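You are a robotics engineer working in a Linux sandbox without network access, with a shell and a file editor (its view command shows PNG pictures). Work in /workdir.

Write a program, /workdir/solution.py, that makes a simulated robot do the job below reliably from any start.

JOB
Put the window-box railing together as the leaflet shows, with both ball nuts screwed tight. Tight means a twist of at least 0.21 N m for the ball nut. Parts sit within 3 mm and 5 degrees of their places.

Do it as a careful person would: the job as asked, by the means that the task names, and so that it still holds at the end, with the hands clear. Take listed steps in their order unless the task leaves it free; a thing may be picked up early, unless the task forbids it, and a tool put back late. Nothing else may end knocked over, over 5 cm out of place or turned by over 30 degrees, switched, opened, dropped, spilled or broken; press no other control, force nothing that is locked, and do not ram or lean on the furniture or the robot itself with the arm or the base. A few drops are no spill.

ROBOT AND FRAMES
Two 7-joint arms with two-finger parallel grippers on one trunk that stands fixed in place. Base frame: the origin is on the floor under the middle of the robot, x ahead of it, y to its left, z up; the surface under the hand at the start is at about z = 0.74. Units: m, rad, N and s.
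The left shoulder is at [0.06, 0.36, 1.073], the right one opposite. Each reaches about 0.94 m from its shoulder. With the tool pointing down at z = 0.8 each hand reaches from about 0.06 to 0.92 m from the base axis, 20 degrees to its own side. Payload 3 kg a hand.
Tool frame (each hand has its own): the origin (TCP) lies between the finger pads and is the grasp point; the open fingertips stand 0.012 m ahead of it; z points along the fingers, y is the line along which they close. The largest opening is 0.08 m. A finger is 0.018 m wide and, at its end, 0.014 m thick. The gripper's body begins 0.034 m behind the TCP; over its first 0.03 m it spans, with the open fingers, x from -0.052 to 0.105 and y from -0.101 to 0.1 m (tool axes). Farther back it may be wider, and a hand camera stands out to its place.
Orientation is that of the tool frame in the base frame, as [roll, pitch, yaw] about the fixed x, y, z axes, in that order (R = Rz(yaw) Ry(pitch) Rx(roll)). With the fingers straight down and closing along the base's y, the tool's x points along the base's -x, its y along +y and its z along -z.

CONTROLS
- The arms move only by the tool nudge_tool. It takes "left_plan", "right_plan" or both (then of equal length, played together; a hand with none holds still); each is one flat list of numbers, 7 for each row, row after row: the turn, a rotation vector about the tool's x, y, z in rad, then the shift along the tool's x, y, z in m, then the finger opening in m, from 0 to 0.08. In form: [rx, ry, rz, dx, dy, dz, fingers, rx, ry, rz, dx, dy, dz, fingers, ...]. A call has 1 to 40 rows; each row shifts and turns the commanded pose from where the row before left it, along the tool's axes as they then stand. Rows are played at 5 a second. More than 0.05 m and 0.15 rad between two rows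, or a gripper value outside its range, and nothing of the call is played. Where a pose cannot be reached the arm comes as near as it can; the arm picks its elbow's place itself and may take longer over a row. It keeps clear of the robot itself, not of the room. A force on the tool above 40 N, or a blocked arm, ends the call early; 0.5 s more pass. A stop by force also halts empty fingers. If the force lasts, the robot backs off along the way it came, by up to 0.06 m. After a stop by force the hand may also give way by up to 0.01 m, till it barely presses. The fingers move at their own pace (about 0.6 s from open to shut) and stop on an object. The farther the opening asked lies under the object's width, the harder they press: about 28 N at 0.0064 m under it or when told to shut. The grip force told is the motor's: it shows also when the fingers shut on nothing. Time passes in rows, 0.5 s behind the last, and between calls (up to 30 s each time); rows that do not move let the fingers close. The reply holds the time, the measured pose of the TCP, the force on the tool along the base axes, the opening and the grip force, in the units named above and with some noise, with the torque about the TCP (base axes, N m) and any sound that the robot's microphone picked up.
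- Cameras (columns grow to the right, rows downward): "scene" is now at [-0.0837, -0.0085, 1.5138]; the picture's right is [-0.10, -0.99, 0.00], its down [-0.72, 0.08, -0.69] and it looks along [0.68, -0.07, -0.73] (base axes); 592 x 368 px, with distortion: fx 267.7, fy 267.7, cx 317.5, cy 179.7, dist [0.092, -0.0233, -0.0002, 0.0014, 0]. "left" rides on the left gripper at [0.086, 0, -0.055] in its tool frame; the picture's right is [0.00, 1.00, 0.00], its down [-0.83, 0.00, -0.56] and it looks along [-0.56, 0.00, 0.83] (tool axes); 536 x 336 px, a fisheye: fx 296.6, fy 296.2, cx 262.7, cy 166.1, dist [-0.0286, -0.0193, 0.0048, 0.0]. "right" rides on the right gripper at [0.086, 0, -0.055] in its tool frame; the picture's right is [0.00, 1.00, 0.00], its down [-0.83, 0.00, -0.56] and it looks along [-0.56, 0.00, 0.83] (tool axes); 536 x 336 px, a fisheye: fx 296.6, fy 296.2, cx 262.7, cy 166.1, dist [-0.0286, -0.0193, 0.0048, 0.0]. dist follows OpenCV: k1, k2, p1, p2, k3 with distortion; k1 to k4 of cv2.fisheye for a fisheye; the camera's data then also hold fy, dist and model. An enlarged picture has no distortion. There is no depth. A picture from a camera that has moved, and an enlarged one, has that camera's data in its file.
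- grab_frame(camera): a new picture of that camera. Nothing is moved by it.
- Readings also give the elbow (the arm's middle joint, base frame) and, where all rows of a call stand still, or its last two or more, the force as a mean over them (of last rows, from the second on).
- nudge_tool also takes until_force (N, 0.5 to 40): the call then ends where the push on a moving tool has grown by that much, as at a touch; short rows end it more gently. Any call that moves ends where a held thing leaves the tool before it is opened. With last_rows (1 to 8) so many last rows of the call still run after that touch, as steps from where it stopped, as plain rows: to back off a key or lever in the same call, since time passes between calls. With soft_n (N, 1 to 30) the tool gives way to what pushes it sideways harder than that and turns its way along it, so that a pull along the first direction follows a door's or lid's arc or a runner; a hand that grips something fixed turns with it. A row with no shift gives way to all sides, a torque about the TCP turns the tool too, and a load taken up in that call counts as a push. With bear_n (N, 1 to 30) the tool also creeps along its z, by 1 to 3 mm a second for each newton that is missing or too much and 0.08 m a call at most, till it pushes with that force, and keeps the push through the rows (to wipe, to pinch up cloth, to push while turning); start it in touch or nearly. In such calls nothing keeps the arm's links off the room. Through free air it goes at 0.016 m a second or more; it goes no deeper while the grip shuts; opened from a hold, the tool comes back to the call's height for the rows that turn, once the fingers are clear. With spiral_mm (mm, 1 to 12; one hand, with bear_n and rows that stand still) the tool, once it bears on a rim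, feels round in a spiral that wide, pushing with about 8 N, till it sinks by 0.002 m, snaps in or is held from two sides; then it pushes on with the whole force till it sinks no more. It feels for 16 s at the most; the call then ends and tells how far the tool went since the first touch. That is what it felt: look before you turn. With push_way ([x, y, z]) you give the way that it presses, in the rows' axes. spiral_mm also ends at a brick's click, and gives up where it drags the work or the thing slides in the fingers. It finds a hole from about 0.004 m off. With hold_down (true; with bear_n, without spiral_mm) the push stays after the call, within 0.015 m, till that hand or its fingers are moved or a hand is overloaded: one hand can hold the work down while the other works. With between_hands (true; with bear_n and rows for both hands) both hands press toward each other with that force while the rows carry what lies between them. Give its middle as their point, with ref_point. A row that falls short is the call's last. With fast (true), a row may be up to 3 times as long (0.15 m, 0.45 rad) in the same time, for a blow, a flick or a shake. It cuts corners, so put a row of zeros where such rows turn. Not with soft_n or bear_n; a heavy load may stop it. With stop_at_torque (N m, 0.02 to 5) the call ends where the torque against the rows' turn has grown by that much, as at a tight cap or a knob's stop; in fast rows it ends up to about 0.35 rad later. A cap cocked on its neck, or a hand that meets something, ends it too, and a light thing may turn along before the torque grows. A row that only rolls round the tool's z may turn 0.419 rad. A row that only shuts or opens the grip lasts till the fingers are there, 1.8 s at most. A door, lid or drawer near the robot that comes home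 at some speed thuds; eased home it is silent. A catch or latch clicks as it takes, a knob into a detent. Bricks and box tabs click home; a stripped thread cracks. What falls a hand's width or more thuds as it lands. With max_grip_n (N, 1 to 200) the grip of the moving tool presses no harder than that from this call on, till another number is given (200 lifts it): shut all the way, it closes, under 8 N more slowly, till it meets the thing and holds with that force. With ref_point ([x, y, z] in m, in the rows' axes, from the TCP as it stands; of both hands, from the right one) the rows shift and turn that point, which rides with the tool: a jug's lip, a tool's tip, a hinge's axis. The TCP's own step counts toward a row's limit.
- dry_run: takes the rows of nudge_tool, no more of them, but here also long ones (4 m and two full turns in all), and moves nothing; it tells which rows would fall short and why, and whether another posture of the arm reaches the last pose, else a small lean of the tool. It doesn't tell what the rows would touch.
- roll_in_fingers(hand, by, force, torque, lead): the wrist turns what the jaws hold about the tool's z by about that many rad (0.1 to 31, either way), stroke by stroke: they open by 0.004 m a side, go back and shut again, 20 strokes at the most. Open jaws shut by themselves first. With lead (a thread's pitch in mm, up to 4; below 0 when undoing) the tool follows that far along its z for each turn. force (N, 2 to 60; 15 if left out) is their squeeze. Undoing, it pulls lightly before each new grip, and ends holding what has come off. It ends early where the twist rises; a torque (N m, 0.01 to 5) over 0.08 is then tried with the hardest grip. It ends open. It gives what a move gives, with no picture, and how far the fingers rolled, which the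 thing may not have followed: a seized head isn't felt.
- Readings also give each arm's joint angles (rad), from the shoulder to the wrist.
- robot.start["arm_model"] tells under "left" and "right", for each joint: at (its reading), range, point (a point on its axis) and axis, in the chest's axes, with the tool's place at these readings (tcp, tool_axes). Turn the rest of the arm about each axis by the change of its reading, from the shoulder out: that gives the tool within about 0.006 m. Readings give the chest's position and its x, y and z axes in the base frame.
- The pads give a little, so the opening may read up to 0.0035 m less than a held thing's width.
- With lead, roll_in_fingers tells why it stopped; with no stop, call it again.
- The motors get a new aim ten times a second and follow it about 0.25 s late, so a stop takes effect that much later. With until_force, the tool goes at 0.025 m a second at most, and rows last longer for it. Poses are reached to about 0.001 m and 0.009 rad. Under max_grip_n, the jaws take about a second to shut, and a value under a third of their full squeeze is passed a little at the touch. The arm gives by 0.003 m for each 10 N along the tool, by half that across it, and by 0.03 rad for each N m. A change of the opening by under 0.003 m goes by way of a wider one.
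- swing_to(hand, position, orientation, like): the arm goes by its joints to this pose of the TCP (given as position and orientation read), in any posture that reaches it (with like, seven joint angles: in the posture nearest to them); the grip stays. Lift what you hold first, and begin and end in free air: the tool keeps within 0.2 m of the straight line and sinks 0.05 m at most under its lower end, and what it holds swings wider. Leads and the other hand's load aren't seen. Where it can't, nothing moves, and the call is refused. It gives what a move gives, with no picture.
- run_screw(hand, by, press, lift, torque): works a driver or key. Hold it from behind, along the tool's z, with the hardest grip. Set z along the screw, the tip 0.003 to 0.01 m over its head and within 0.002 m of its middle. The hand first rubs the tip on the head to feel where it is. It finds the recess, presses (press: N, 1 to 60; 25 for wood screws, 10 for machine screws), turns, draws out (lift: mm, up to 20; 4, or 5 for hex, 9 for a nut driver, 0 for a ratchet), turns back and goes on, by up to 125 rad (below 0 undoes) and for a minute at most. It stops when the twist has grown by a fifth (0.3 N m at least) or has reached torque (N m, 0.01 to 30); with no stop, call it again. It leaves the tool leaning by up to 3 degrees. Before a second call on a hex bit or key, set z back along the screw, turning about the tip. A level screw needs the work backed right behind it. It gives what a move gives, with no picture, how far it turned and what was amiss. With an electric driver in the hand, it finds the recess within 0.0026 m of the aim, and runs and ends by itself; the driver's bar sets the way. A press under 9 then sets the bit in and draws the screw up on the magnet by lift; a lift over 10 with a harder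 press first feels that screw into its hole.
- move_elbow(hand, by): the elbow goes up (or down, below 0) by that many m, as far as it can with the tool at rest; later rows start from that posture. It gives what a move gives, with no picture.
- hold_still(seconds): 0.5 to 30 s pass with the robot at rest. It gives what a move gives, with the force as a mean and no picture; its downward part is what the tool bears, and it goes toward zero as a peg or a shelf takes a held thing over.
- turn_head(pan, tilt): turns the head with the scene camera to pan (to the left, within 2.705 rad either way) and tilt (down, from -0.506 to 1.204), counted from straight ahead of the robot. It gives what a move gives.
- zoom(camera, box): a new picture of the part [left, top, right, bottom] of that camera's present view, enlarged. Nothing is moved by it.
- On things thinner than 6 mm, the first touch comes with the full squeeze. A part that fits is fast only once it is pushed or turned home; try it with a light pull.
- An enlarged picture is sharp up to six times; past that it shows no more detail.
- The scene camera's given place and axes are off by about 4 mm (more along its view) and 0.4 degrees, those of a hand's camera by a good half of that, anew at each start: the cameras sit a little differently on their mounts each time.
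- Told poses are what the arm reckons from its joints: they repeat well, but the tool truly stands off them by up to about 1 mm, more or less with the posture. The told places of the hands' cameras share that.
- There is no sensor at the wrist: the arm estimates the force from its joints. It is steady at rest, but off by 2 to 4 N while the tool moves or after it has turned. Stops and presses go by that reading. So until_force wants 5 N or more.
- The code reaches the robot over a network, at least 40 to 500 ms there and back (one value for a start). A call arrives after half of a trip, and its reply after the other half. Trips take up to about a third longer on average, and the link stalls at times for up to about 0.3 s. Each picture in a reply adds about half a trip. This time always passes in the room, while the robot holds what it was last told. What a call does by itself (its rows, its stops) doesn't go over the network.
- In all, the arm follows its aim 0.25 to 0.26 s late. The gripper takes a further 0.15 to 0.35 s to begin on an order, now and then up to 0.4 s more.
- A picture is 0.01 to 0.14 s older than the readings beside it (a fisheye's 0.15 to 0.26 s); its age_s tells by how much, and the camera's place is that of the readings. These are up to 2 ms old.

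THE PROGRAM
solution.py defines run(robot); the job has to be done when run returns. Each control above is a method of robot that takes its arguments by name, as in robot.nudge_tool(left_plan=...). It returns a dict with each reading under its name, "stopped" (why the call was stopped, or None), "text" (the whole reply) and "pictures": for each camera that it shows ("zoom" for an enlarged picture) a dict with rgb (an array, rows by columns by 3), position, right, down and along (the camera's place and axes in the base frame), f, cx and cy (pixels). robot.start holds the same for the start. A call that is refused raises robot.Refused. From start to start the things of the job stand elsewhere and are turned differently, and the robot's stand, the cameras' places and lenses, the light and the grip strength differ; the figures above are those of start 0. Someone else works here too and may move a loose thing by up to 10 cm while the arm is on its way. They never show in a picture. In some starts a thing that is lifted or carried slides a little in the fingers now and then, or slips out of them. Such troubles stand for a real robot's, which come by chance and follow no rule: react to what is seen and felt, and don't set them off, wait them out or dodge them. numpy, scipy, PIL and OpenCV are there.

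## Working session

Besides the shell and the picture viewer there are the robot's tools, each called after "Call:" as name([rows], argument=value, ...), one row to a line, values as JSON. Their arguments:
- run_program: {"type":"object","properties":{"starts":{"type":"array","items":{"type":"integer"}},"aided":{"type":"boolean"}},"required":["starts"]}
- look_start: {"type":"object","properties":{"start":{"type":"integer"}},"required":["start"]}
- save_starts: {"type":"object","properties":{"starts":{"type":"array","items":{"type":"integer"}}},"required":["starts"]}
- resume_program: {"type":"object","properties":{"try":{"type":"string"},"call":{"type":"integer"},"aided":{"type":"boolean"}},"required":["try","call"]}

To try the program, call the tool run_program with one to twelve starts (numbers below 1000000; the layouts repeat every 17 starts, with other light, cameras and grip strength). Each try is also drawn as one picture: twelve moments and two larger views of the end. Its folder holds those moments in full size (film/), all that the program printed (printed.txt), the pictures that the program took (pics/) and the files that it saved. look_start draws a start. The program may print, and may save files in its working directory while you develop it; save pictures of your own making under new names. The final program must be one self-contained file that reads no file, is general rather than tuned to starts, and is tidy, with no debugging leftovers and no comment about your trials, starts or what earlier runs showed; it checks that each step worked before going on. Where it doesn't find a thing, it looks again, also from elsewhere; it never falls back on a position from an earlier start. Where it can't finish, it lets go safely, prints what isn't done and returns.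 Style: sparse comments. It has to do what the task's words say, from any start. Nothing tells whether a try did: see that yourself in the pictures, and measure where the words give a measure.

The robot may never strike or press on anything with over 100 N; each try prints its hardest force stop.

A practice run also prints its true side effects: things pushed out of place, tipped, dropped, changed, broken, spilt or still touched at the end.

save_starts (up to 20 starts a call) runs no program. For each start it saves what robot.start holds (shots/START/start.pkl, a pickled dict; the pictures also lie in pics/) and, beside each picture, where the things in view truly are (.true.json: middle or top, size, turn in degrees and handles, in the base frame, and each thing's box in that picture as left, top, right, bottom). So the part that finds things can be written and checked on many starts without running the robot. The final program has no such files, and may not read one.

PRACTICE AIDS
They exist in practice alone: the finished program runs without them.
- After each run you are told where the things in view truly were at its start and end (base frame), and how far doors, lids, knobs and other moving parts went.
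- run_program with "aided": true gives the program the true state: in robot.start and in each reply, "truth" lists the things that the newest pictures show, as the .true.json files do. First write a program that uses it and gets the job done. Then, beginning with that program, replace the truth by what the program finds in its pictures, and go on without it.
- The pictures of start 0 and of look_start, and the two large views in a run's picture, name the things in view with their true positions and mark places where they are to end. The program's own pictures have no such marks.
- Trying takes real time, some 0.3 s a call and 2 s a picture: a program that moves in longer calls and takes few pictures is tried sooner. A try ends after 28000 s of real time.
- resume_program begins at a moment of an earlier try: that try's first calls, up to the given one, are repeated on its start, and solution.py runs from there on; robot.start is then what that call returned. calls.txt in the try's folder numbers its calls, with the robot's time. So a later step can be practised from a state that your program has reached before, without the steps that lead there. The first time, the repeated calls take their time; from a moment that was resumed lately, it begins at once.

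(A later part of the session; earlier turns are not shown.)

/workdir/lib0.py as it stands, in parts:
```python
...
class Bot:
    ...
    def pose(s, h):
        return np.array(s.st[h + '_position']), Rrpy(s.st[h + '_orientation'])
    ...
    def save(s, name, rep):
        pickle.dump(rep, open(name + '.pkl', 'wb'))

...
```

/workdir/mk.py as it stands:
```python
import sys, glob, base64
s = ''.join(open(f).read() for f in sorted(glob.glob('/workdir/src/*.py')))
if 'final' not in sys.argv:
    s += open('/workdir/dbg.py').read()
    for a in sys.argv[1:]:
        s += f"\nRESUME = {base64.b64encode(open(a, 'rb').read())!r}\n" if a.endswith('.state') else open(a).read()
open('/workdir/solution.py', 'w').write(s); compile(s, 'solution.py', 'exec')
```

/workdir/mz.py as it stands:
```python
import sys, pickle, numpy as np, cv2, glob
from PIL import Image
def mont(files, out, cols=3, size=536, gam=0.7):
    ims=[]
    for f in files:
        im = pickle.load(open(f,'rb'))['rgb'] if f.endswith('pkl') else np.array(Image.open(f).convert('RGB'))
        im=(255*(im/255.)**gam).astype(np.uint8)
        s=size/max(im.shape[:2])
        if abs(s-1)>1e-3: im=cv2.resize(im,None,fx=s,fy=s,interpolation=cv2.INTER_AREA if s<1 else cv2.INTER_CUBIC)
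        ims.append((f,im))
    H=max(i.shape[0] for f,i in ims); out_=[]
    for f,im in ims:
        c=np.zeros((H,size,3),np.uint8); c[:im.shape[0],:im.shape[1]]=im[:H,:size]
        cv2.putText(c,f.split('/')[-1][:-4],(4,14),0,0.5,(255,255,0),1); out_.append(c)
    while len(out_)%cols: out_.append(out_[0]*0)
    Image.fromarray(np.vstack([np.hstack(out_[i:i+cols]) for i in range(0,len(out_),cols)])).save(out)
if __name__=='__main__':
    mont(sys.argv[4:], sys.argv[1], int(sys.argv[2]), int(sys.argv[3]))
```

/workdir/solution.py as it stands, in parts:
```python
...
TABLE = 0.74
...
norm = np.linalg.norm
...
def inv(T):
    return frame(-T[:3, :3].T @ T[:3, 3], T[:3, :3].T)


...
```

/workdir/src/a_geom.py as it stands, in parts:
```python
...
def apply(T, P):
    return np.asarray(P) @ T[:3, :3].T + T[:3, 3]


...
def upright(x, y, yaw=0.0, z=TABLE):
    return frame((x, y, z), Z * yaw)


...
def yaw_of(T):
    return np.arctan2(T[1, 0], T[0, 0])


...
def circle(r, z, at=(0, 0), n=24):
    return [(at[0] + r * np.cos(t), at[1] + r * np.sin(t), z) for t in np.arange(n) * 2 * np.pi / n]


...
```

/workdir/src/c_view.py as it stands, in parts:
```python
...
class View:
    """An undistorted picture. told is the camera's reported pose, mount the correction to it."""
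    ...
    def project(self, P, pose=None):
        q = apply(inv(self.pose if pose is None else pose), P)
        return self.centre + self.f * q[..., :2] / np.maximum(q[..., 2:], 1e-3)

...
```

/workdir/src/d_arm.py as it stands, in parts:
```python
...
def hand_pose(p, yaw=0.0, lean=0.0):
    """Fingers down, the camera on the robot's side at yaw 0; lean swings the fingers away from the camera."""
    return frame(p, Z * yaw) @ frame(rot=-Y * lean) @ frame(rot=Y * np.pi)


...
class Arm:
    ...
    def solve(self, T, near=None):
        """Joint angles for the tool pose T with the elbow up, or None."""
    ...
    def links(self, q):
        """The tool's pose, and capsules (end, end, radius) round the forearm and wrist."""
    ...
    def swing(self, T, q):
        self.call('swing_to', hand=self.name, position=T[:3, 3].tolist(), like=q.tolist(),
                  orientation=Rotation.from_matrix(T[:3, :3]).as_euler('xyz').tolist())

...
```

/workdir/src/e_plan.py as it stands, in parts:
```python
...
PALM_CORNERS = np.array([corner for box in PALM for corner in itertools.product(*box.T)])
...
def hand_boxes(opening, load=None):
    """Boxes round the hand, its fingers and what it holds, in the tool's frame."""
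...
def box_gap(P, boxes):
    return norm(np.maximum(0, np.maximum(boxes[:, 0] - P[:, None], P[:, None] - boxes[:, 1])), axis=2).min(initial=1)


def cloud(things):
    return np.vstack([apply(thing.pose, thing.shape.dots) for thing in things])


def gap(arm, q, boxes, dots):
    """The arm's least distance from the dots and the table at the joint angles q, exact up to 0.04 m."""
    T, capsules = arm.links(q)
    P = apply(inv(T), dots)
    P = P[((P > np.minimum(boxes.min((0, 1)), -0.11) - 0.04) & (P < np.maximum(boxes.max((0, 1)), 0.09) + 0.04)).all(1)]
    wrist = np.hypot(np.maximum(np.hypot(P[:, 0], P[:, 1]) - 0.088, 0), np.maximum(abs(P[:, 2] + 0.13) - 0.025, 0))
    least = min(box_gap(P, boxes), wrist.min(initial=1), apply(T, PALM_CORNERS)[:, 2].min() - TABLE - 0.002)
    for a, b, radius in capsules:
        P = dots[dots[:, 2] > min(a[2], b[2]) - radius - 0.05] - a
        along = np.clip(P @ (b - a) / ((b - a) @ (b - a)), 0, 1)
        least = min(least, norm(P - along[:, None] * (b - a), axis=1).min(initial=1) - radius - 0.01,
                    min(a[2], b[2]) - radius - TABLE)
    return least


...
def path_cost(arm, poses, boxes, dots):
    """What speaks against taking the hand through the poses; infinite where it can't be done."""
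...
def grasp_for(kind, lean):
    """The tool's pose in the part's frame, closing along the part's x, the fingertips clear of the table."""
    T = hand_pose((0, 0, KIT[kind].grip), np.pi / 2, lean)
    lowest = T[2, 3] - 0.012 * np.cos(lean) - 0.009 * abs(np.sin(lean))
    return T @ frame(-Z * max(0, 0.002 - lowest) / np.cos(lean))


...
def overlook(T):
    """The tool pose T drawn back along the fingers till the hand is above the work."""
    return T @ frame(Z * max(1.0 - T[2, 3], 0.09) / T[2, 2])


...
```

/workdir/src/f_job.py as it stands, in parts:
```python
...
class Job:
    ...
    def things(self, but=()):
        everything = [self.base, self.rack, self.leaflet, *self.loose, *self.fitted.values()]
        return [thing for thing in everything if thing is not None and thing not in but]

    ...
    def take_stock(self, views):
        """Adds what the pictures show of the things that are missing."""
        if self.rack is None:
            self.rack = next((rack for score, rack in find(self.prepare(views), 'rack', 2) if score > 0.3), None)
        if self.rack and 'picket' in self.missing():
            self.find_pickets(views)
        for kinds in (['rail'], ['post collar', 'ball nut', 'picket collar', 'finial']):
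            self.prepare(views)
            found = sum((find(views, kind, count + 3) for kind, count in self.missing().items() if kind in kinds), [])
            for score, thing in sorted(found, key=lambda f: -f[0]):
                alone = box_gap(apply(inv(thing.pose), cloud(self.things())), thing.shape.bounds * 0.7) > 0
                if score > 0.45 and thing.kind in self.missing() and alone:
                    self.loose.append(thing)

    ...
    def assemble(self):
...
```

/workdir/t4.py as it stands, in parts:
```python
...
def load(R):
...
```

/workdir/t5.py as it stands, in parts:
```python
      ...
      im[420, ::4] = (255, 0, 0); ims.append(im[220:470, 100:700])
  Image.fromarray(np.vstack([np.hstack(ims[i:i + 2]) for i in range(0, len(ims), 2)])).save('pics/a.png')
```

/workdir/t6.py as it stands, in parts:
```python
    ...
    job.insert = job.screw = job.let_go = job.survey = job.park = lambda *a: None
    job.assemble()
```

```bash
cd /workdir && cat > t7.py <<'EOF'
exec(open('t6.py').read().replace('job.assemble()', ''))
def why(arm, q, boxes, dots):
    T, caps = arm.links(q); P = apply(inv(T), dots)
    out = [round(1000 * box_gap(P, boxes[i:i + 1])) for i in range(len(boxes))]
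    wrist = np.hypot(np.maximum(np.hypot(P[:, 0], P[:, 1]) - 0.088, 0), np.maximum(abs(P[:, 2] + 0.13) - 0.025, 0)).min()
    c = []
    for a, b, r in caps:
        P = dots - a; al = np.clip(P @ (b - a) / ((b - a) @ (b - a)), 0, 1); c.append(round(1000 * (norm(P - al[:, None] * (b - a), axis=1).min() - r)))
    return out[:5], min(out[5:]), round(wrist * 1000), c[2:], round(1000 * (apply(T, PALM_CORNERS)[:, 2].min() - TABLE))
print(job.leaflet.pose[:2, 3], yaw_of(job.leaflet.pose))
for part in job.loose:
    if part.pose[0, 3] > 0.79 and part.kind == 'picket collar' and part.pose[1, 3] < 0:
        print(part.kind, part.pose[:2, 3]); dots = cloud([t for t in job.things([part]) if t.kind not in KIT]); out = []
        for lean in LEANS:
            for arm in job.arms:
                for a in np.arange(24) * 15:
                    src = upright(*part.pose[:2, 3], np.radians(a - 90))
                    T = src @ grasp_for(part.kind, lean); q = arm.solve(T)
                    if q is not None:
                        w = why(arm, q, hand_boxes(0.04), dots); out.append((min(*w[0], w[1], w[2], *[c - 10 for c in w[3]], w[4]), arm.name, lean, a, w, round(q[3], 2), round(path_cost(arm, [T, overlook(T)], hand_boxes(0.04), dots), 2)))
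        for o in sorted(out, key=lambda o: -o[0])[:12]: print(*o)
EOF
python3 t7.py runs/007_start0 2>&1 | tail -n +5;python3 t7.py runs/007_start1 2>&1 | tail -n +5
```

```text
[ 0.907085   -0.26955679] 0.008343737790284085
picket collar [ 0.80441805 -0.05426759]
0 left 0.42 0 ([36, 21, 79, 0, 0], 40, 0, [46, 41, 16, 14], 23) 0.78 inf
0 left 0.42 300 ([0, 14, 61, 17, 11], 38, 35, [34, 29, 83, 66], 23) 0.75 inf
0 left 0.42 315 ([0, 14, 66, 0, 0], 37, 27, [33, 28, 77, 60], 23) 0.87 inf
0 left 0.42 330 ([0, 16, 70, 0, 0], 33, 13, [42, 37, 59, 51], 23) 0.91 inf
0 left 0.42 345 ([12, 13, 73, 0, 0], 34, 0, [49, 44, 37, 34], 23) 0.88 inf
0 left -0.42 150 ([0, 16, 9, 82, 83], 33, 13, [42, 37, 59, 51], 37) 0.91 inf
0 left -0.42 165 ([12, 13, 10, 83, 86], 34, 0, [49, 44, 37, 34], 37) 0.88 inf
0 left -0.42 180 ([36, 21, 17, 85, 87], 40, 0, [46, 41, 16, 14], 37) 0.78 inf
0 right 0.55 315 ([0, 6, 61, 0, 0], 37, 15, [76, 18, 24, 47], 10) 0.94 inf
0 left 0.55 285 ([0, 12, 57, 40, 38], 40, 28, [56, 51, 82, 66], 10) 0.71 inf
0 left 0.55 300 ([0, 6, 57, 11, 5], 36, 18, [38, 33, 73, 55], 10) 0.92 inf
0 left 0.55 315 ([0, 6, 60, 0, 0], 37, 15, [35, 30, 63, 47], 10) 1.02 inf
[ 0.91380398 -0.41480197] 0.0538171604142058
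picket collar [ 0.81954971 -0.19354511]
8 right 0.3 270 ([8, 45, 68, 87, 91], 35, 42, [66, 20, 26, 84], 35) 0.69 inf
8 right -0.3 90 ([8, 45, 70, 81, 90], 35, 42, [66, 20, 26, 84], 42) 0.69 inf
4 right -0.7 270 ([4, 36, 41, 80, 86], 30, 36, [34, 27, 33, 79], 18) 1.0 0.53
2 right 0.42 285 ([2, 31, 69, 60, 57], 34, 37, [69, 18, 25, 79], 23) 0.9 inf
2 right -0.42 105 ([2, 31, 52, 82, 90], 34, 37, [69, 18, 25, 79], 37) 0.9 inf
1 right 0.55 285 ([1, 27, 69, 57, 54], 34, 36, [74, 35, 40, 77], 10) 0.84 inf
1 right -0.55 105 ([1, 27, 49, 82, 90], 34, 36, [74, 35, 40, 77], 28) 0.84 inf
0 right 0.42 105 ([0, 32, 70, 47, 46], 36, 40, [25, 18, 28, 83], 23) 0.79 inf
0 right -0.42 285 ([0, 32, 45, 83, 91], 36, 40, [25, 18, 28, 83], 37) 0.79 inf
0 right -0.7 105 ([0, 23, 45, 82, 88], 34, 22, [54, 49, 61, 65], 18) 0.73 inf
0 right -0.7 120 ([0, 11, 23, 77, 83], 28, 6, [58, 26, 31, 49], 18) 1.1 inf
-1 right -0.15 75 ([7, 47, 67, 77, 82], 36, 39, [51, 9, 14, 80], 46) 0.74 inf
```

```bash
cd /workdir && cat > exp2.py <<'EOF'

def run(robot):
    L, R = Arm(robot, 'left'), Arm(robot, 'right')
    T = hand_pose((0.3, -0.62, 1.15), -0.6); R.swing(T, R.solve(T))
    robot.turn_head(pan=0.1, tilt=0.2)
    lens = robot.start['pictures']['scene']; k = 0
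    for yaw, lean, p in [(a, 0, (0.62, 0.07, 1.25)) for a in (0.1, -0.69, -1.47, -2.25, -3.04, 1.67)] + [(0.1, -1.1, (0.5, 0.07, 1.36))]:
        T = hand_pose(p, yaw, lean); q = L.solve(T)
        if q is None: print('no', yaw, lean); continue
        L.swing(T, q); robot.hold_still(seconds=0.5)
        box = np.array([-0.3, -0.3, 0.3, 0.3]) * lens['f'] + [lens['cx'], lens['cy']] * 2
        z = robot.zoom(camera='scene', box=[int(v) for v in box])['pictures']['zoom']; z['T'] = L.pose; z['q'] = L.joints
        _pk.dump(z, open(f'h{k}.pkl', 'wb')); k += 1
EOF
python3 mk.py exp2.py
```

```text
(no output)
```

Call:
run_program(starts=[0])

```text
start 0: the program ran to its end; ended at 23 s after 17 calls; force stops 0; side effects: none; picture: runs/008_start0/film.png
truly, at the start (base frame, m): picket middle [0.691, 0.351, 0.848], turned -89.0 degrees; small collar middle [0.803, -0.055, 0.748], turned -117.0 degrees; finial middle [0.673, -0.283, 0.768], turned 143.0 degrees; picket middle [0.743, 0.352, 0.848], turned -89.0 degrees; small collar middle [0.552, -0.198, 0.748], turned 176.0 degrees; finial middle [0.858, 0.002, 0.768], turned -149.0 degrees; picket middle [0.795, 0.352, 0.848], turned -89.0 degrees; small collar middle [0.496, -0.012, 0.748], turned 139.0 degrees; finial middle [0.603, -0.172, 0.768], turned -173.0 degrees; picket middle [0.847, 0.353, 0.848], turned -89.0 degrees; small collar middle [0.727, -0.262, 0.748], turned -31.0 degrees; finial middle [0.591, -0.257, 0.768], turned 1.0 degrees; picket middle [0.899, 0.353, 0.848], turned -89.0 degrees; small collar middle [0.824, 0.086, 0.748], turned 23.0 degrees; finial middle [0.759, -0.323, 0.768], turned 113.0 degrees; top rail middle [0.552, 0.04, 0.747], turned -88.0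 degrees
truly, at the end (base frame, m): picket middle [0.691, 0.351, 0.848], turned -89.0 degrees; small collar middle [0.803, -0.055, 0.748], turned -117.0 degrees; finial middle [0.673, -0.283, 0.768], turned 143.0 degrees; picket middle [0.743, 0.352, 0.848], turned -89.0 degrees; small collar middle [0.552, -0.198, 0.748], turned 176.0 degrees; finial middle [0.858, 0.002, 0.768], turned -149.0 degrees; picket middle [0.795, 0.352, 0.848], turned -89.0 degrees; small collar middle [0.496, -0.012, 0.748], turned 139.0 degrees; finial middle [0.603, -0.172, 0.768], turned -173.0 degrees; picket middle [0.847, 0.353, 0.848], turned -89.0 degrees; small collar middle [0.727, -0.262, 0.748], turned -31.0 degrees; finial middle [0.591, -0.257, 0.768], turned 1.0 degrees; picket middle [0.899, 0.353, 0.848], turned -89.0 degrees; small collar middle [0.824, 0.086, 0.748], turned 23.0 degrees; finial middle [0.759, -0.323, 0.768], turned 113.0 degrees; top rail middle [0.552, 0.04, 0.747], turned -88.0 degrees
no 1.67 0
no 0.1 -1.1
```

```bash
cd /workdir && cat > t8.py <<'EOF'
from off import *
ims = []
for k in (0, 1, 2, 3, 4):
    z = pickle.load(open(f'runs/008_start0/h{k}.pkl', 'rb')); v = View(z); T = z['T']
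    im = cv2.resize((255 * (v.rgb / 255.) ** 0.8).astype(np.uint8), None, fx=1.4, fy=1.4, interpolation=cv2.INTER_CUBIC)
    pr = lambda P: tuple((v.project(apply(T, P)) * 1.4 + 0.2).round().astype(int).tolist())
    for b in PALM:
        C = list(itertools.product(*b.T))
        for a, c in itertools.combinations(C, 2):
            if (np.array(a) != np.array(c)).sum() == 1: cv2.line(im, pr(a), pr(c), (255, 0, 0), 1)
    for r, zz in ((0.088, -0.105), (0.088, -0.155)):
        P = circle(r, zz)
        for a, c in zip(P, P[1:] + P[:1]): cv2.line(im, pr(a), pr(c), (0, 255, 0), 1)
    cv2.putText(im, 'x', pr((0.088, 0, -0.13)), 0, 0.6, (255, 255, 0), 2); cv2.putText(im, 'y', pr((0, 0.088, -0.13)), 0, 0.6, (0, 255, 255), 2)
    ims.append(im); print(im.shape)
ims.append(ims[0] * 0)
Image.fromarray(np.vstack([np.hstack(ims[:3]), np.hstack(ims[3:])])).save('pics/a.png')
EOF
python3 t8.py
```

```text
(522, 829, 3)
(522, 829, 3)
(522, 829, 3)
(522, 829, 3)
(522, 829, 3)
```

View /workdir/pics/a.png

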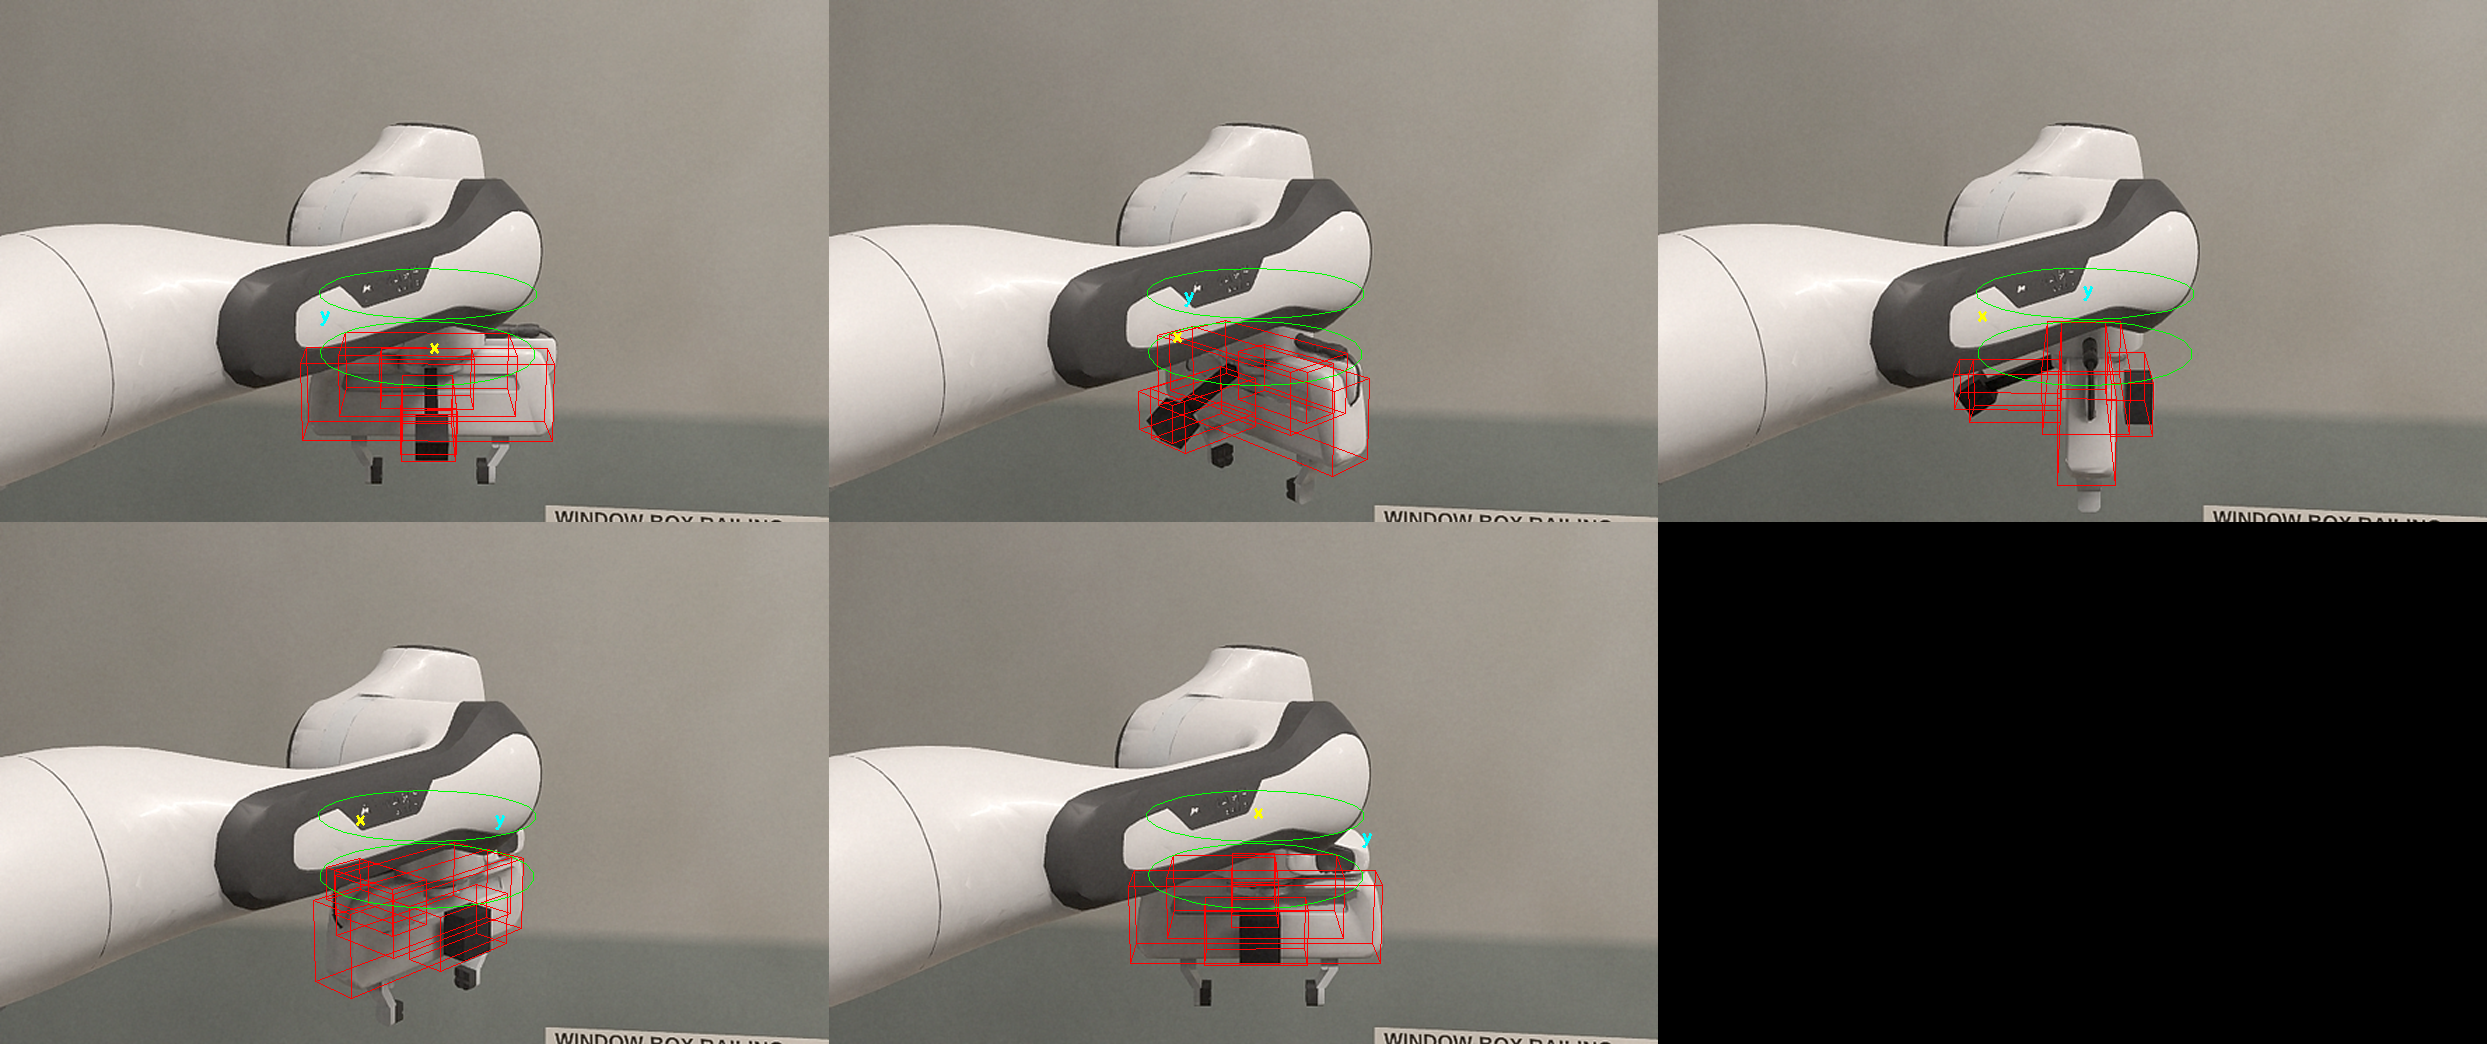

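```bash
cd /workdir && python3 - <<'EOF'
p='src/e_plan.py'; s=open(p).read()
i=s.index("PALM = "); j=s.index("PALM_CORNERS")
s=s[:i]+'''PALM = np.array([[(-0.021, -0.102, -0.1), (0.021, 0.102, -0.034)], [(-0.032, -0.09, -0.1), (0.032, 0.09, -0.07)],
                 [(-0.053, -0.018, -0.09), (-0.02, 0.018, -0.046)], [(0.02, -0.015, -0.095), (0.094, 0.015, -0.049)],
                 [(0.02, -0.015, -0.085), (0.106, 0.015, -0.06)], [(-0.048, 0, -0.15), (0.03, 0.092, -0.1)],
                 [(-0.01, -0.102, -0.125), (0.01, 0, -0.1)]])
'''+s[j:]
s=s.replace('''    P = P[((P > np.minimum(boxes.min((0, 1)), -0.11) - 0.04) & (P < np.maximum(boxes.max((0, 1)), 0.09) + 0.04)).all(1)]
    wrist = np.hypot(np.maximum(np.hypot(P[:, 0], P[:, 1]) - 0.088, 0), np.maximum(abs(P[:, 2] + 0.13) - 0.025, 0))
    least = min(box_gap(P, boxes), wrist.min(initial=1), apply(T, PALM_CORNERS)[:, 2].min() - TABLE - 0.002)
''','''    P = P[((P > boxes.min((0, 1)) - 0.04) & (P < boxes.max((0, 1)) + 0.04)).all(1)]
    least = min(box_gap(P, boxes), apply(T, PALM_CORNERS)[:, 2].min() - TABLE - 0.002)
''')
open(p,'w').write(s)
s=open('t7.py').read()
s=s.replace("return out[:5], min(out[5:]), round(wrist * 1000)","return out[:7], min(out[7:]), 99")
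open('t7.py','w').write(s)
EOF
python3 t7.py runs/007_start0 2>&1 | tail -n +5 | head -9;python3 t7.py runs/007_start1 2>&1 | tail -n +5 | head -8
```

```text
[ 0.907085   -0.26955679] 0.008343737790284085
picket collar [ 0.80441805 -0.05426759]
0 left 0.42 0 ([36, 26, 85, 0, 0, 55, 36], 40, 99, [46, 41, 16, 14], 23) 0.78 inf
0 left 0.42 300 ([0, 22, 79, 21, 15, 78, 38], 38, 99, [34, 29, 83, 66], 23) 0.75 inf
0 left 0.42 315 ([0, 22, 81, 1, 0, 67, 12], 37, 99, [33, 28, 77, 60], 23) 0.87 inf
0 left 0.42 330 ([0, 11, 82, 0, 0, 60, 0], 33, 99, [42, 37, 59, 51], 23) 0.91 inf
0 left 0.42 345 ([12, 6, 83, 0, 0, 56, 12], 34, 99, [49, 44, 37, 34], 23) 0.88 inf
0 left -0.42 150 ([0, 11, 19, 85, 85, 9, 76], 33, 99, [42, 37, 59, 51], 37) 0.91 inf
0 left -0.42 165 ([12, 6, 16, 84, 87, 0, 73], 34, 99, [49, 44, 37, 34], 37) 0.88 inf
[ 0.91380398 -0.41480197] 0.0538171604142058
picket collar [ 0.81954971 -0.19354511]
8 right 0.3 270 ([8, 30, 80, 90, 96, 56, 45], 35, 99, [66, 20, 26, 84], 35) 0.69 inf
8 right -0.3 90 ([8, 30, 86, 85, 93, 35, 53], 35, 99, [66, 20, 26, 84], 42) 0.69 inf
4 right -0.7 270 ([4, 23, 59, 83, 89, 29, 28], 30, 99, [34, 27, 33, 79], 18) 1.0 0.53
2 right 0.42 285 ([2, 24, 81, 65, 61, 70, 30], 34, 99, [69, 18, 25, 79], 23) 0.9 inf
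2 right -0.42 105 ([2, 24, 73, 85, 93, 27, 88], 34, 99, [69, 18, 25, 79], 37) 0.9 inf
1 right 0.55 285 ([1, 16, 81, 61, 60, 82, 42], 34, 99, [74, 35, 40, 77], 10) 0.84 inf
```

```bash
cd /workdir && python3 mk.py
```

```text
(no output)
```

Call:
run_program(starts=[4], aided=true)

```text
start 4: the program ran to its end; ended at 360 s after 226 calls; force stops 0; side effects: none; picture: runs/009_start4/film.png
truly, at the start (base frame, m): picket middle [0.5, 0.368, 0.848], turned -61.0 degrees; small collar middle [0.441, -0.194, 0.748], turned 179.0 degrees; finial middle [0.798, -0.338, 0.768], turned 144.0 degrees; picket middle [0.546, 0.393, 0.848], turned -61.0 degrees; small collar middle [0.472, -0.132, 0.748], turned -123.0 degrees; finial middle [0.538, -0.135, 0.768], turned 46.0 degrees; picket middle [0.591, 0.418, 0.848], turned -61.0 degrees; small collar middle [0.598, -0.16, 0.748], turned 31.0 degrees; finial middle [0.685, -0.411, 0.768], turned 20.0 degrees; picket middle [0.637, 0.443, 0.848], turned -61.0 degrees; small collar middle [0.551, -0.452, 0.748], turned 72.0 degrees; finial middle [0.791, -0.179, 0.768], turned -148.0 degrees; picket middle [0.683, 0.468, 0.848], turned -61.0 degrees; small collar middle [0.478, -0.307, 0.748], turned -101.0 degrees; finial middle [0.539, 0.075, 0.768], turned -19.0 degrees; top rail middle [0.495, 0.1, 0.747], turned -90.0 degrees
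truly, at the end (base frame, m): picket middle [0.64, -0.012, 0.851], turned 0.0 degrees; small collar middle [0.441, -0.194, 0.748], turned 179.0 degrees; finial middle [0.798, -0.338, 0.768], turned 144.0 degrees; picket middle [0.546, 0.393, 0.848], turned -61.0 degrees; small collar middle [0.472, -0.132, 0.748], turned -123.0 degrees; finial middle [0.538, -0.135, 0.768], turned 46.0 degrees; picket middle [0.64, 0.1, 0.851], turned 0.0 degrees; small collar middle [0.598, -0.16, 0.748], turned 31.0 degrees; finial middle [0.685, -0.411, 0.768], turned 20.0 degrees; picket middle [0.64, 0.044, 0.851], turned -90.0 degrees; small collar middle [0.551, -0.452, 0.748], turned 72.0 degrees; finial middle [0.443, -0.016, 0.768], turned 0.0 degrees; picket middle [0.64, 0.156, 0.851], turned 0.0 degrees; small collar middle [0.478, -0.307, 0.748], turned -101.0 degrees; finial middle [0.539, 0.075, 0.768], turned -19.0 degrees; top rail middle [0.495, 0.1, 0.747], turned -90.0 degrees
#226 trouble: no picket can be reached
Traceback (most recent call last):
  File "solution.py", line 1277, in run
    try: _run(_Robot(robot))
         ~~~~^^^^^^^^^^^^^^^
  File "solution.py", line 1183, in run
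    Job(robot).assemble()
    ~~~~~~~~~~~~~~~~~~~^^
  File "solution.py", line 1177, in assemble
    self.fit_one(kind, y)
    ~~~~~~~~~~~~^^^^^^^^^
  File "solution.py", line 1240, in g
    try: r = f(self, *a, **k)
             ~^^^^^^^^^^^^^^^
  File "solution.py", line 1147, in fit_one
    raise Trouble(f'no {kind} can be reached')
<run_path>.Trouble: no picket can be reached

calls 226 pictures 40 sim 358.6 real 354 cpu 24
```

```bash
cd /workdir && awk '/mounts/{f=1} f' runs/009_start4/log.txt | cut -c1-200 | head -125
```

```text
  mounts [[1.1, 1.0, 0.2, 3.1, 1.0, 2.7], [0.1, -0.3, 0.8, 0.4, -1.6, 0.8]]
  missing {'picket': 1}
   base [0.6392 0.0998 0.74  ] 0
   rack [0.589  0.4144 0.74  ] 29
   leaflet [ 0.8429 -0.2061  0.74  ] 2
   picket [0.5011 0.3645 0.746 ] 29
   picket [0.5906 0.4172 0.746 ] 29
   picket [0.6367 0.4423 0.746 ] 29
   picket [0.6813 0.4686 0.746 ] 29
   rail [0.4955 0.0993 0.74  ] 0
   picket collar [ 0.4774 -0.3073  0.74  ] 80
   picket collar [ 0.5509 -0.4519  0.74  ] 72
   picket collar [ 0.4713 -0.1325  0.74  ] 57
   picket collar [ 0.4409 -0.1937  0.74  ] -1
   picket collar [ 0.5978 -0.1604  0.74  ] 32
   post collar [ 0.7585 -0.4467  0.74  ] 43
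   post collar [ 0.7288 -0.2642  0.74  ] 17
   finial [ 0.7974 -0.3379  0.74  ] 54
   finial [0.5387 0.0739 0.74  ] 68
   finial [ 0.6841 -0.4109  0.74  ] 19
   finial [ 0.5373 -0.1354  0.74  ] 46
   finial [ 0.7901 -0.1794  0.74  ] 30
   ball nut [ 0.5637 -0.2381  0.74  ] -5
   ball nut [ 0.7596 -0.0208  0.74  ] 2
STATE 64
fit_one post collar -0.175
take post collar right at [ 0.729 -0.264  0.74 ] cost 0.47 lean 0.00 yaw 107>0 to [ 0.639 -0.075  0.903]
  #65 100.5 swing l   p[0.2993, 0.6203, 1.1502] w0.0799 F[-0.7, 0.6, 0.1] q3 -0.01 
  #66 104.2 swing r   p[0.729, -0.2653, 1.0006] w0.0799 F[-0.2, 1.4, -0.3] q3 0.02 
     fit v020_take ['post collar'] d[-0.1, -0.4, -0.0, 0.0, -0.0, -3.2] s 0.86
  #69 108.5 nudge r 7  p[0.7285, -0.2634, 0.8038] w0.059 F[-0.4, 1.6, 0.6] q3 0.04 
  #70 111.2 nudge r 3 {'until_force': 8} p[0.7286, -0.2651, 0.7537] w0.059 F[-0.3, 0.7, 0.1] q3 0.03 
  #71 113.6 nudge r 2  p[0.7285, -0.265, 0.7537] w0.0385 F[0.0, 0.4, -0.3] q3 0.01 
  #72 114.6 nudge r 2  p[0.7284, -0.2651, 0.7683] w0.0385 F[0.9, 0.1, -1.8] q3 0.01 
insert
  #73 116.6 nudge r 6  p[0.728, -0.2649, 0.9997] w0.0385 F[0.5, 0.2, -1.9] q3 0.04 
  #74 120.4 swing r   p[0.6393, -0.0746, 1.0003] w0.0385 F[1.2, -0.7, 0.7] q3 0.01 
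  #75 121.3 nudge r 1  p[0.6387, -0.0759, 0.9841] w0.0385 F[0.0, -0.9, 0.2] q3 0.01 
     fit v021_sight ['post collar'] d[0.6, 0.0, -1.0, -4.7, -1.7, -0.6] s 0.73
     fit v021_sight ['base'] d[0.9, 0.2, -0.0, 0.0, -0.0, -0.3] s 0.86
  #78 123.7 nudge r 1  p[0.6401, -0.0741, 0.9646] w0.0385 F[0.0, 0.2, 1.3] q3 0.01 
  #79 126.5 nudge r 10 {'until_force': 10} p[0.6397, -0.0743, 0.9265] w0.0385 F[0.0, -1.0, 0.1] q3 0.01 ["stopped in row 10 (right hand): the force on the tool changed by as much as was asked; the com
     STOPPED stopped in row 10 (right hand): the force on the tool changed by as much as was asked; the commanded pose now lies on the row's line, as far along as the tool got
  #80 127.6 nudge r 2  p[0.6392, -0.0745, 0.9844] w0.0385 F[1.1, -1.5, -3.4] q3 0.01 
     fit v022_sight ['post collar'] d[0.0, -0.1, 0.0, -1.3, -3.1, -0.5] s 0.75
     fit v022_sight ['base'] d[0.4, -0.1, -0.0, -0.0, -0.0, 0.1] s 0.90
  #83 130.0 nudge r 1  p[0.6391, -0.0745, 0.9639] w0.0385 F[1.7, -0.5, -2.3] q3 0.01 
  #84 132.7 nudge r 10 {'until_force': 10} p[0.6396, -0.0748, 0.9168] w0.0385 F[-0.5, -0.3, 0.5] q3 0.01 
  #85 134.3 nudge r 2  p[0.6397, -0.0747, 0.9171] w0.0497 F[-0.5, -0.4, 0.9] q3 0.01 ['heard: thud']
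  #86 135.4 nudge r 2  p[0.6394, -0.074, 0.9721] w0.0497 F[-0.8, -0.7, 0.3] q3 0.02 
check
     fit v023_check ['post collar'] d[0.3, 0.3, 0.0, 0.0, -0.0, -2.3] s 0.89
STATE 88
fit_one post collar 0.175
take post collar right at [ 0.759 -0.447  0.74 ] cost 0.07 lean 0.00 yaw -47
  #89 138.8 nudge r 1  p[0.6397, -0.0741, 0.9995] w0.0497 F[-0.7, 0.3, 1.0] q3 0.02 
  #90 141.3 swing r   p[0.7584, -0.445, 0.9999] w0.0497 F[-0.9, -1.4, 1.0] q3 -0.01 
     fit v024_take ['post collar'] d[-0.3, -0.1, -0.0, -0.0, 0.0, -7.0] s 0.85
  #93 145.7 nudge r 7  p[0.7583, -0.4482, 0.8044] w0.0587 F[0.3, 0.4, 0.7] q3 -0.02 
  #94 148.4 nudge r 3 {'until_force': 8} p[0.758, -0.4464, 0.7538] w0.0587 F[-0.4, -1.5, 0.3] q3 -0.02 
  #95 149.8 nudge r 2  p[0.7579, -0.4465, 0.7539] w0.0385 F[-1.1, -1.7, 0.6] q3 -0.02 
  #96 150.9 nudge r 2  p[0.7573, -0.4466, 0.7684] w0.0385 F[-1.0, -1.0, -1.2] q3 -0.02 
set_down post collar right at [ 0.759 -0.447  0.74 ] cost 0.07 lean 0.00 yaw -47>180 to [0.569 0.195 0.74 ]
  #97 152.9 nudge r 6  p[0.7589, -0.4454, 1.0007] w0.0385 F[-1.9, -0.8, -1.4] q3 -0.04 
  #98 157.8 swing r   p[0.5699, 0.1945, 0.9997] w0.0383 F[-1.6, -0.9, -1.4] q3 0.04 
  #99 159.6 nudge r 5  p[0.5711, 0.1942, 0.7938] w0.0383 F[-2.1, 0.2, -2.6] q3 0.03 
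  #100 162.2 nudge r 9 {'until_force': 7} p[0.5697, 0.1948, 0.7581] w0.0383 F[0.7, 0.9, 0.5] q3 0.04 ["stopped in row 9 (right hand): the force on the tool changed by as much as was asked; the command
     STOPPED stopped in row 9 (right hand): the force on the tool changed by as much as was asked; the commanded pose now lies on the row's line, as far along as the tool got
  #101 163.4 nudge r 2  p[0.5697, 0.1948, 0.7581] w0.0493 F[0.5, 1.0, 0.9] q3 0.04 
  #102 164.7 nudge r 2  p[0.5697, 0.1949, 0.8132] w0.0493 F[-0.9, 0.6, 0.1] q3 0.05 
STATE 102
fit_one post collar 0.175
take post collar left at [0.569 0.195 0.74 ] cost 0.69 lean 0.00 yaw 180>0 to [0.639 0.275 0.903]
  #103 166.8 nudge r 5  p[0.5695, 0.1954, 1.001] w0.0493 F[0.3, 0.8, 0.3] q3 0.04 
  #104 170.6 swing r   p[0.2996, -0.6203, 1.1503] w0.0493 F[1.4, -0.8, 1.0] q3 0.00 
  #105 175.0 swing l   p[0.5694, 0.194, 0.9999] w0.0799 F[1.4, 0.7, -1.6] q3 0.19 
     fit v025_take ['post collar'] d[-0.2, -0.2, 0.0, 0.0, 0.0, 13.5] s 0.89
  #108 178.7 nudge l 7  p[0.5674, 0.1943, 0.8039] w0.059 F[2.4, 0.2, -1.1] q3 0.15 
  #109 181.5 nudge l 3 {'until_force': 8} p[0.5692, 0.1949, 0.754] w0.059 F[-1.6, -0.9, -0.1] q3 0.11 
  #110 183.0 nudge l 2  p[0.5684, 0.1947, 0.7538] w0.0385 F[-0.2, -0.9, -0.5] q3 0.11 
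  #111 183.9 nudge l 1  p[0.568, 0.1943, 0.7687] w0.0385 F[-0.3, -0.5, -1.9] q3 0.13 
insert
  #112 185.8 nudge l 6  p[0.5665, 0.196, 1.0005] w0.0385 F[-0.5, -0.3, -0.4] q3 0.20 
  #113 190.7 swing l   p[0.6393, 0.275, 0.9997] w0.0385 F[-2.4, -0.2, -0.6] q3 -0.02 
  #114 191.5 nudge l 1  p[0.6385, 0.2742, 0.9848] w0.0385 F[-3.6, -0.1, 1.1] q3 -0.02 
     fit v026_sight ['post collar'] d[0.3, -1.8, 0.0, 0.4, 0.4, -2.5] s 0.82
     fit v026_sight ['base'] d[0.1, 0.1, -0.0, 0.0, -0.0, -0.4] s 0.90
  #117 194.0 nudge l 1  p[0.6417, 0.2753, 0.9636] w0.0385 F[-2.4, 0.1, 0.3] q3 -0.02 
  #118 194.8 nudge l 1  p[0.6408, 0.2751, 0.9615] w0.0385 F[-2.6, -0.7, -0.3] q3 -0.02 
  #119 197.5 nudge l 10 {'until_force': 10} p[0.6403, 0.2757, 0.9161] w0.0385 F[0.3, -0.2, 0.2] q3 -0.02 
  #120 199.0 nudge l 2  p[0.6403, 0.2757, 0.9163] w0.0497 F[0.5, 0.2, 0.6] q3 -0.02 ['heard: thud']
  #121 200.1 nudge l 2  p[0.6401, 0.2755, 0.9712] w0.0497 F[0.1, 0.3, 0.0] q3 -0.02 
check
     fit v027_check ['post collar'] d[-0.1, 0.4, 0.0, 0.0, 0.0, 1.5] s 0.95
STATE 123
clear_the_way
take finial right at [ 0.79  -0.179  0.74 ] cost 1.20 lean 0.55 yaw 45
  #124 206.9 swing l   p[0.2998, 0.62, 1.15] w0.0497 F[-1.0, -0.3, 0.4] q3 0.01 
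  #125 209.3 swing r   p[0.6895, -0.2801, 1.0] w0.0493 F[0.0, -0.2, 2.2] q3 0.01 
     fit v028_take ['finial'] d[0.4, -0.1, -0.0, 0.0, -0.0, 44.2] s 0.83
  #128 213.3 nudge r 8  p[0.7724, -0.1997, 0.8101] w0.0473 F[-0.4, 0.9, 1.4] q3 0.12 
  #129 216.0 nudge r 3 {'until_force': 8} p[0.7897, -0.1801, 0.7672] w0.0473 F[0.9, -1.0, 1.4] q3 0.12 
  #130 217.3 nudge r 2  p[0.7897, -0.1804, 0.7671] w0.0218 F[1.2, -1.0, 1.1] q3 0.12 
  #131 218.2 nudge r 1  p[0.7897, -0.1801, 0.7811] w0.0218 F[1.6, -0.7, -1.4] q3 0.12 
set_down finial right at [ 0.79  -0.179  0.74 ] cost 1.20 lean 0.55 yaw 45>180 to [ 0.444 -0.015  0.74 ]
  #132 220.3 nudge r 6  p[0.7902, -0.1816, 1.0413] w0.0218 F[0.1, -1.5, -0.2] q3 -0.09 
  #133 223.3 swing r   p[0.444, -0.015, 1.0407] w0.0218 F[0.0, 0.2, -1.5] q3 0.06 
  #134 225.2 nudge r 6  p[0.4431, -0.0156, 0.8068] w0.0218 F[0.6, 0.5, -1.1] q3 0.06 
  #135 227.9 nudge r 9 {'until_force': 7} p[0.4444, -0.0156, 0.7673] w0.0218 F[-1.0, 0.0, 0.3] q3 0.04 ["stopped in row 9 (right hand): the force on the tool changed by as much as was asked; the comma
     STOPPED stopped in row 9 (right hand): the force on the tool changed by as much as was asked; the commanded pose now lies on the row's line, as far along as the tool got
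  #136 229.4 nudge r 2  p[0.4444, -0.0156, 0.7673] w0.0328 F[-0.8, 0.2, 0.1] q3 0.04 
  #137 230.5 nudge r 2  p[0.4444, -0.0158, 0.8224] w0.0328 F[0.2, -0.4, -0.8] q3 0.05 
STATE 137
fit_one picket -0.112
take picket left at [0.501 0.365 0.746] cost 0.16 lean 0.00 yaw -61>0 to [ 0.639 -0.012  0.749]
  #138 235.4 nudge r 4  p[0.4445, -0.0162, 1.0] w0.0328 F[-0.8, -0.8, -1.5] q3 0.08 
  #139 239.4 swing r   p[0.2995, -0.6202, 1.1499] w0.0328 F[1.2, -1.8, 0.6] q3 0.00 
  #140 241.8 swing l   p[0.5013, 0.3628, 1.0261] w0.0497 F[0.8, -0.4, -0.8] q3 0.00 
     fit v029_take ['picket'] d[-0.1, 2.2, 0.0, -9.2, 3.1, -1.4] s 0.96
  #143 244.4 nudge l 2  p[0.5006, 0.368, 0.9856] w0.0317 F[0.1, -0.2, -0.6] q3 -0.01 
  #144 247.1 nudge l 3 {'until_force': 8} p[0.4997, 0.3682, 0.9366] w0.0317 F[1.0, 0.3, 0.5] q3 -0.01 
  #145 248.7 nudge l 2  p[0.4997, 0.3683, 0.9366] w0.0119 F[1.4, 0.6, 0.7] q3 -0.01 
  #146 250.2 nudge l 4  p[0.4998, 0.3678, 0.9863] w0.0119 F[0.1, -0.6, -2.4] q3 -0.01 
insert
  #147 251.4 nudge l 2  p[0.499, 0.3678, 1.0399] w0.0119 F[0.9, 1.2, -1.4] q3 -0.01 
```

```bash
cd /workdir && awk '/#147/{f=1} f' runs/009_start4/log.txt | grep -v STOPPED | cut -c1-150 | grep -E "fit v|until_force': 10|take" | head -40; python3 mz.py pics/a.png 4 400 $(ls runs/009_start4/v0{20,21,23,26,29,30,31,39}*.jpg)
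```

```text
     fit v030_sight ['picket'] d[0.1, -0.4, -0.3, -10.9, -1.7, -0.5] s 0.87
     fit v030_sight ['base'] d[-0.2, -0.6, -0.0, 0.0, 0.0, 0.3] s 0.74
  #155 262.4 nudge l 9 {'until_force': 10} p[0.6399, -0.0131, 0.9399] w0.0119 F[-2.0, 0.9, 3.0] q3 0.01 
     fit v031_check ['picket'] d[0.0, 0.1, -0.0, -1.1, 0.5, 2.3] s 0.98
take picket left at [0.637 0.442 0.746] cost 0.09 lean 0.00 yaw 29>0 to [0.639 0.044 0.749]
     fit v032_take ['picket'] d[-1.6, 0.7, 0.0, 2.1, 6.6, -7.8] s 0.99
     fit v033_sight ['picket'] d[0.3, 0.1, 0.8, 3.0, -0.0, -0.5] s 0.87
     fit v033_sight ['base'] d[-0.1, -0.1, 0.0, 0.0, 0.0, 0.2] s 0.60
  #177 291.3 nudge l 9 {'until_force': 10} p[0.6396, 0.0435, 0.9383] w0.0119 F[-0.7, 0.2, 3.5] q3 0.03 
     fit v034_check ['picket'] d[0.1, -0.5, -0.0, -1.0, -0.3, -0.3] s 0.99
take picket left at [0.591 0.417 0.746] cost 0.05 lean 0.00 yaw -61>0 to [0.639 0.1   0.749]
     fit v035_take ['picket'] d[-0.0, -0.4, -0.0, -3.2, 4.7, -11.1] s 0.96
     fit v036_sight ['picket'] d[0.1, 0.5, 0.3, -14.4, -1.3, -0.2] s 0.87
     fit v036_sight ['base'] d[-0.2, 0.2, -0.0, -0.0, 0.0, -0.6] s 0.64
  #198 322.1 nudge l 9 {'until_force': 10} p[0.6387, 0.0996, 0.9389] w0.0119 F[-0.2, 1.9, 3.9] q3 0.00 
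     fit v037_check ['picket'] d[-0.1, -0.5, -0.0, -1.2, 0.8, 0.8] s 0.97
take picket left at [0.681 0.469 0.746] cost 0.04 lean 0.00 yaw -61>0 to [0.639 0.156 0.749]
     fit v038_take ['picket'] d[-0.2, 0.6, 0.0, -12.0, 1.2, -0.3] s 0.92
     fit v039_sight ['picket'] d[0.1, -0.2, -0.9, 4.1, -1.3, 0.6] s 0.88
     fit v039_sight ['base'] d[-0.3, 0.3, -0.0, -0.0, 0.0, 0.0] s 0.57
  #221 354.8 nudge l 9 {'until_force': 10} p[0.6392, 0.1562, 0.9386] w0.0119 F[1.0, 0.8, 3.1] q3 0.04 
     fit v040_check ['picket'] d[-0.2, -0.2, -0.0, -1.5, -0.9, -0.0] s 0.99
```

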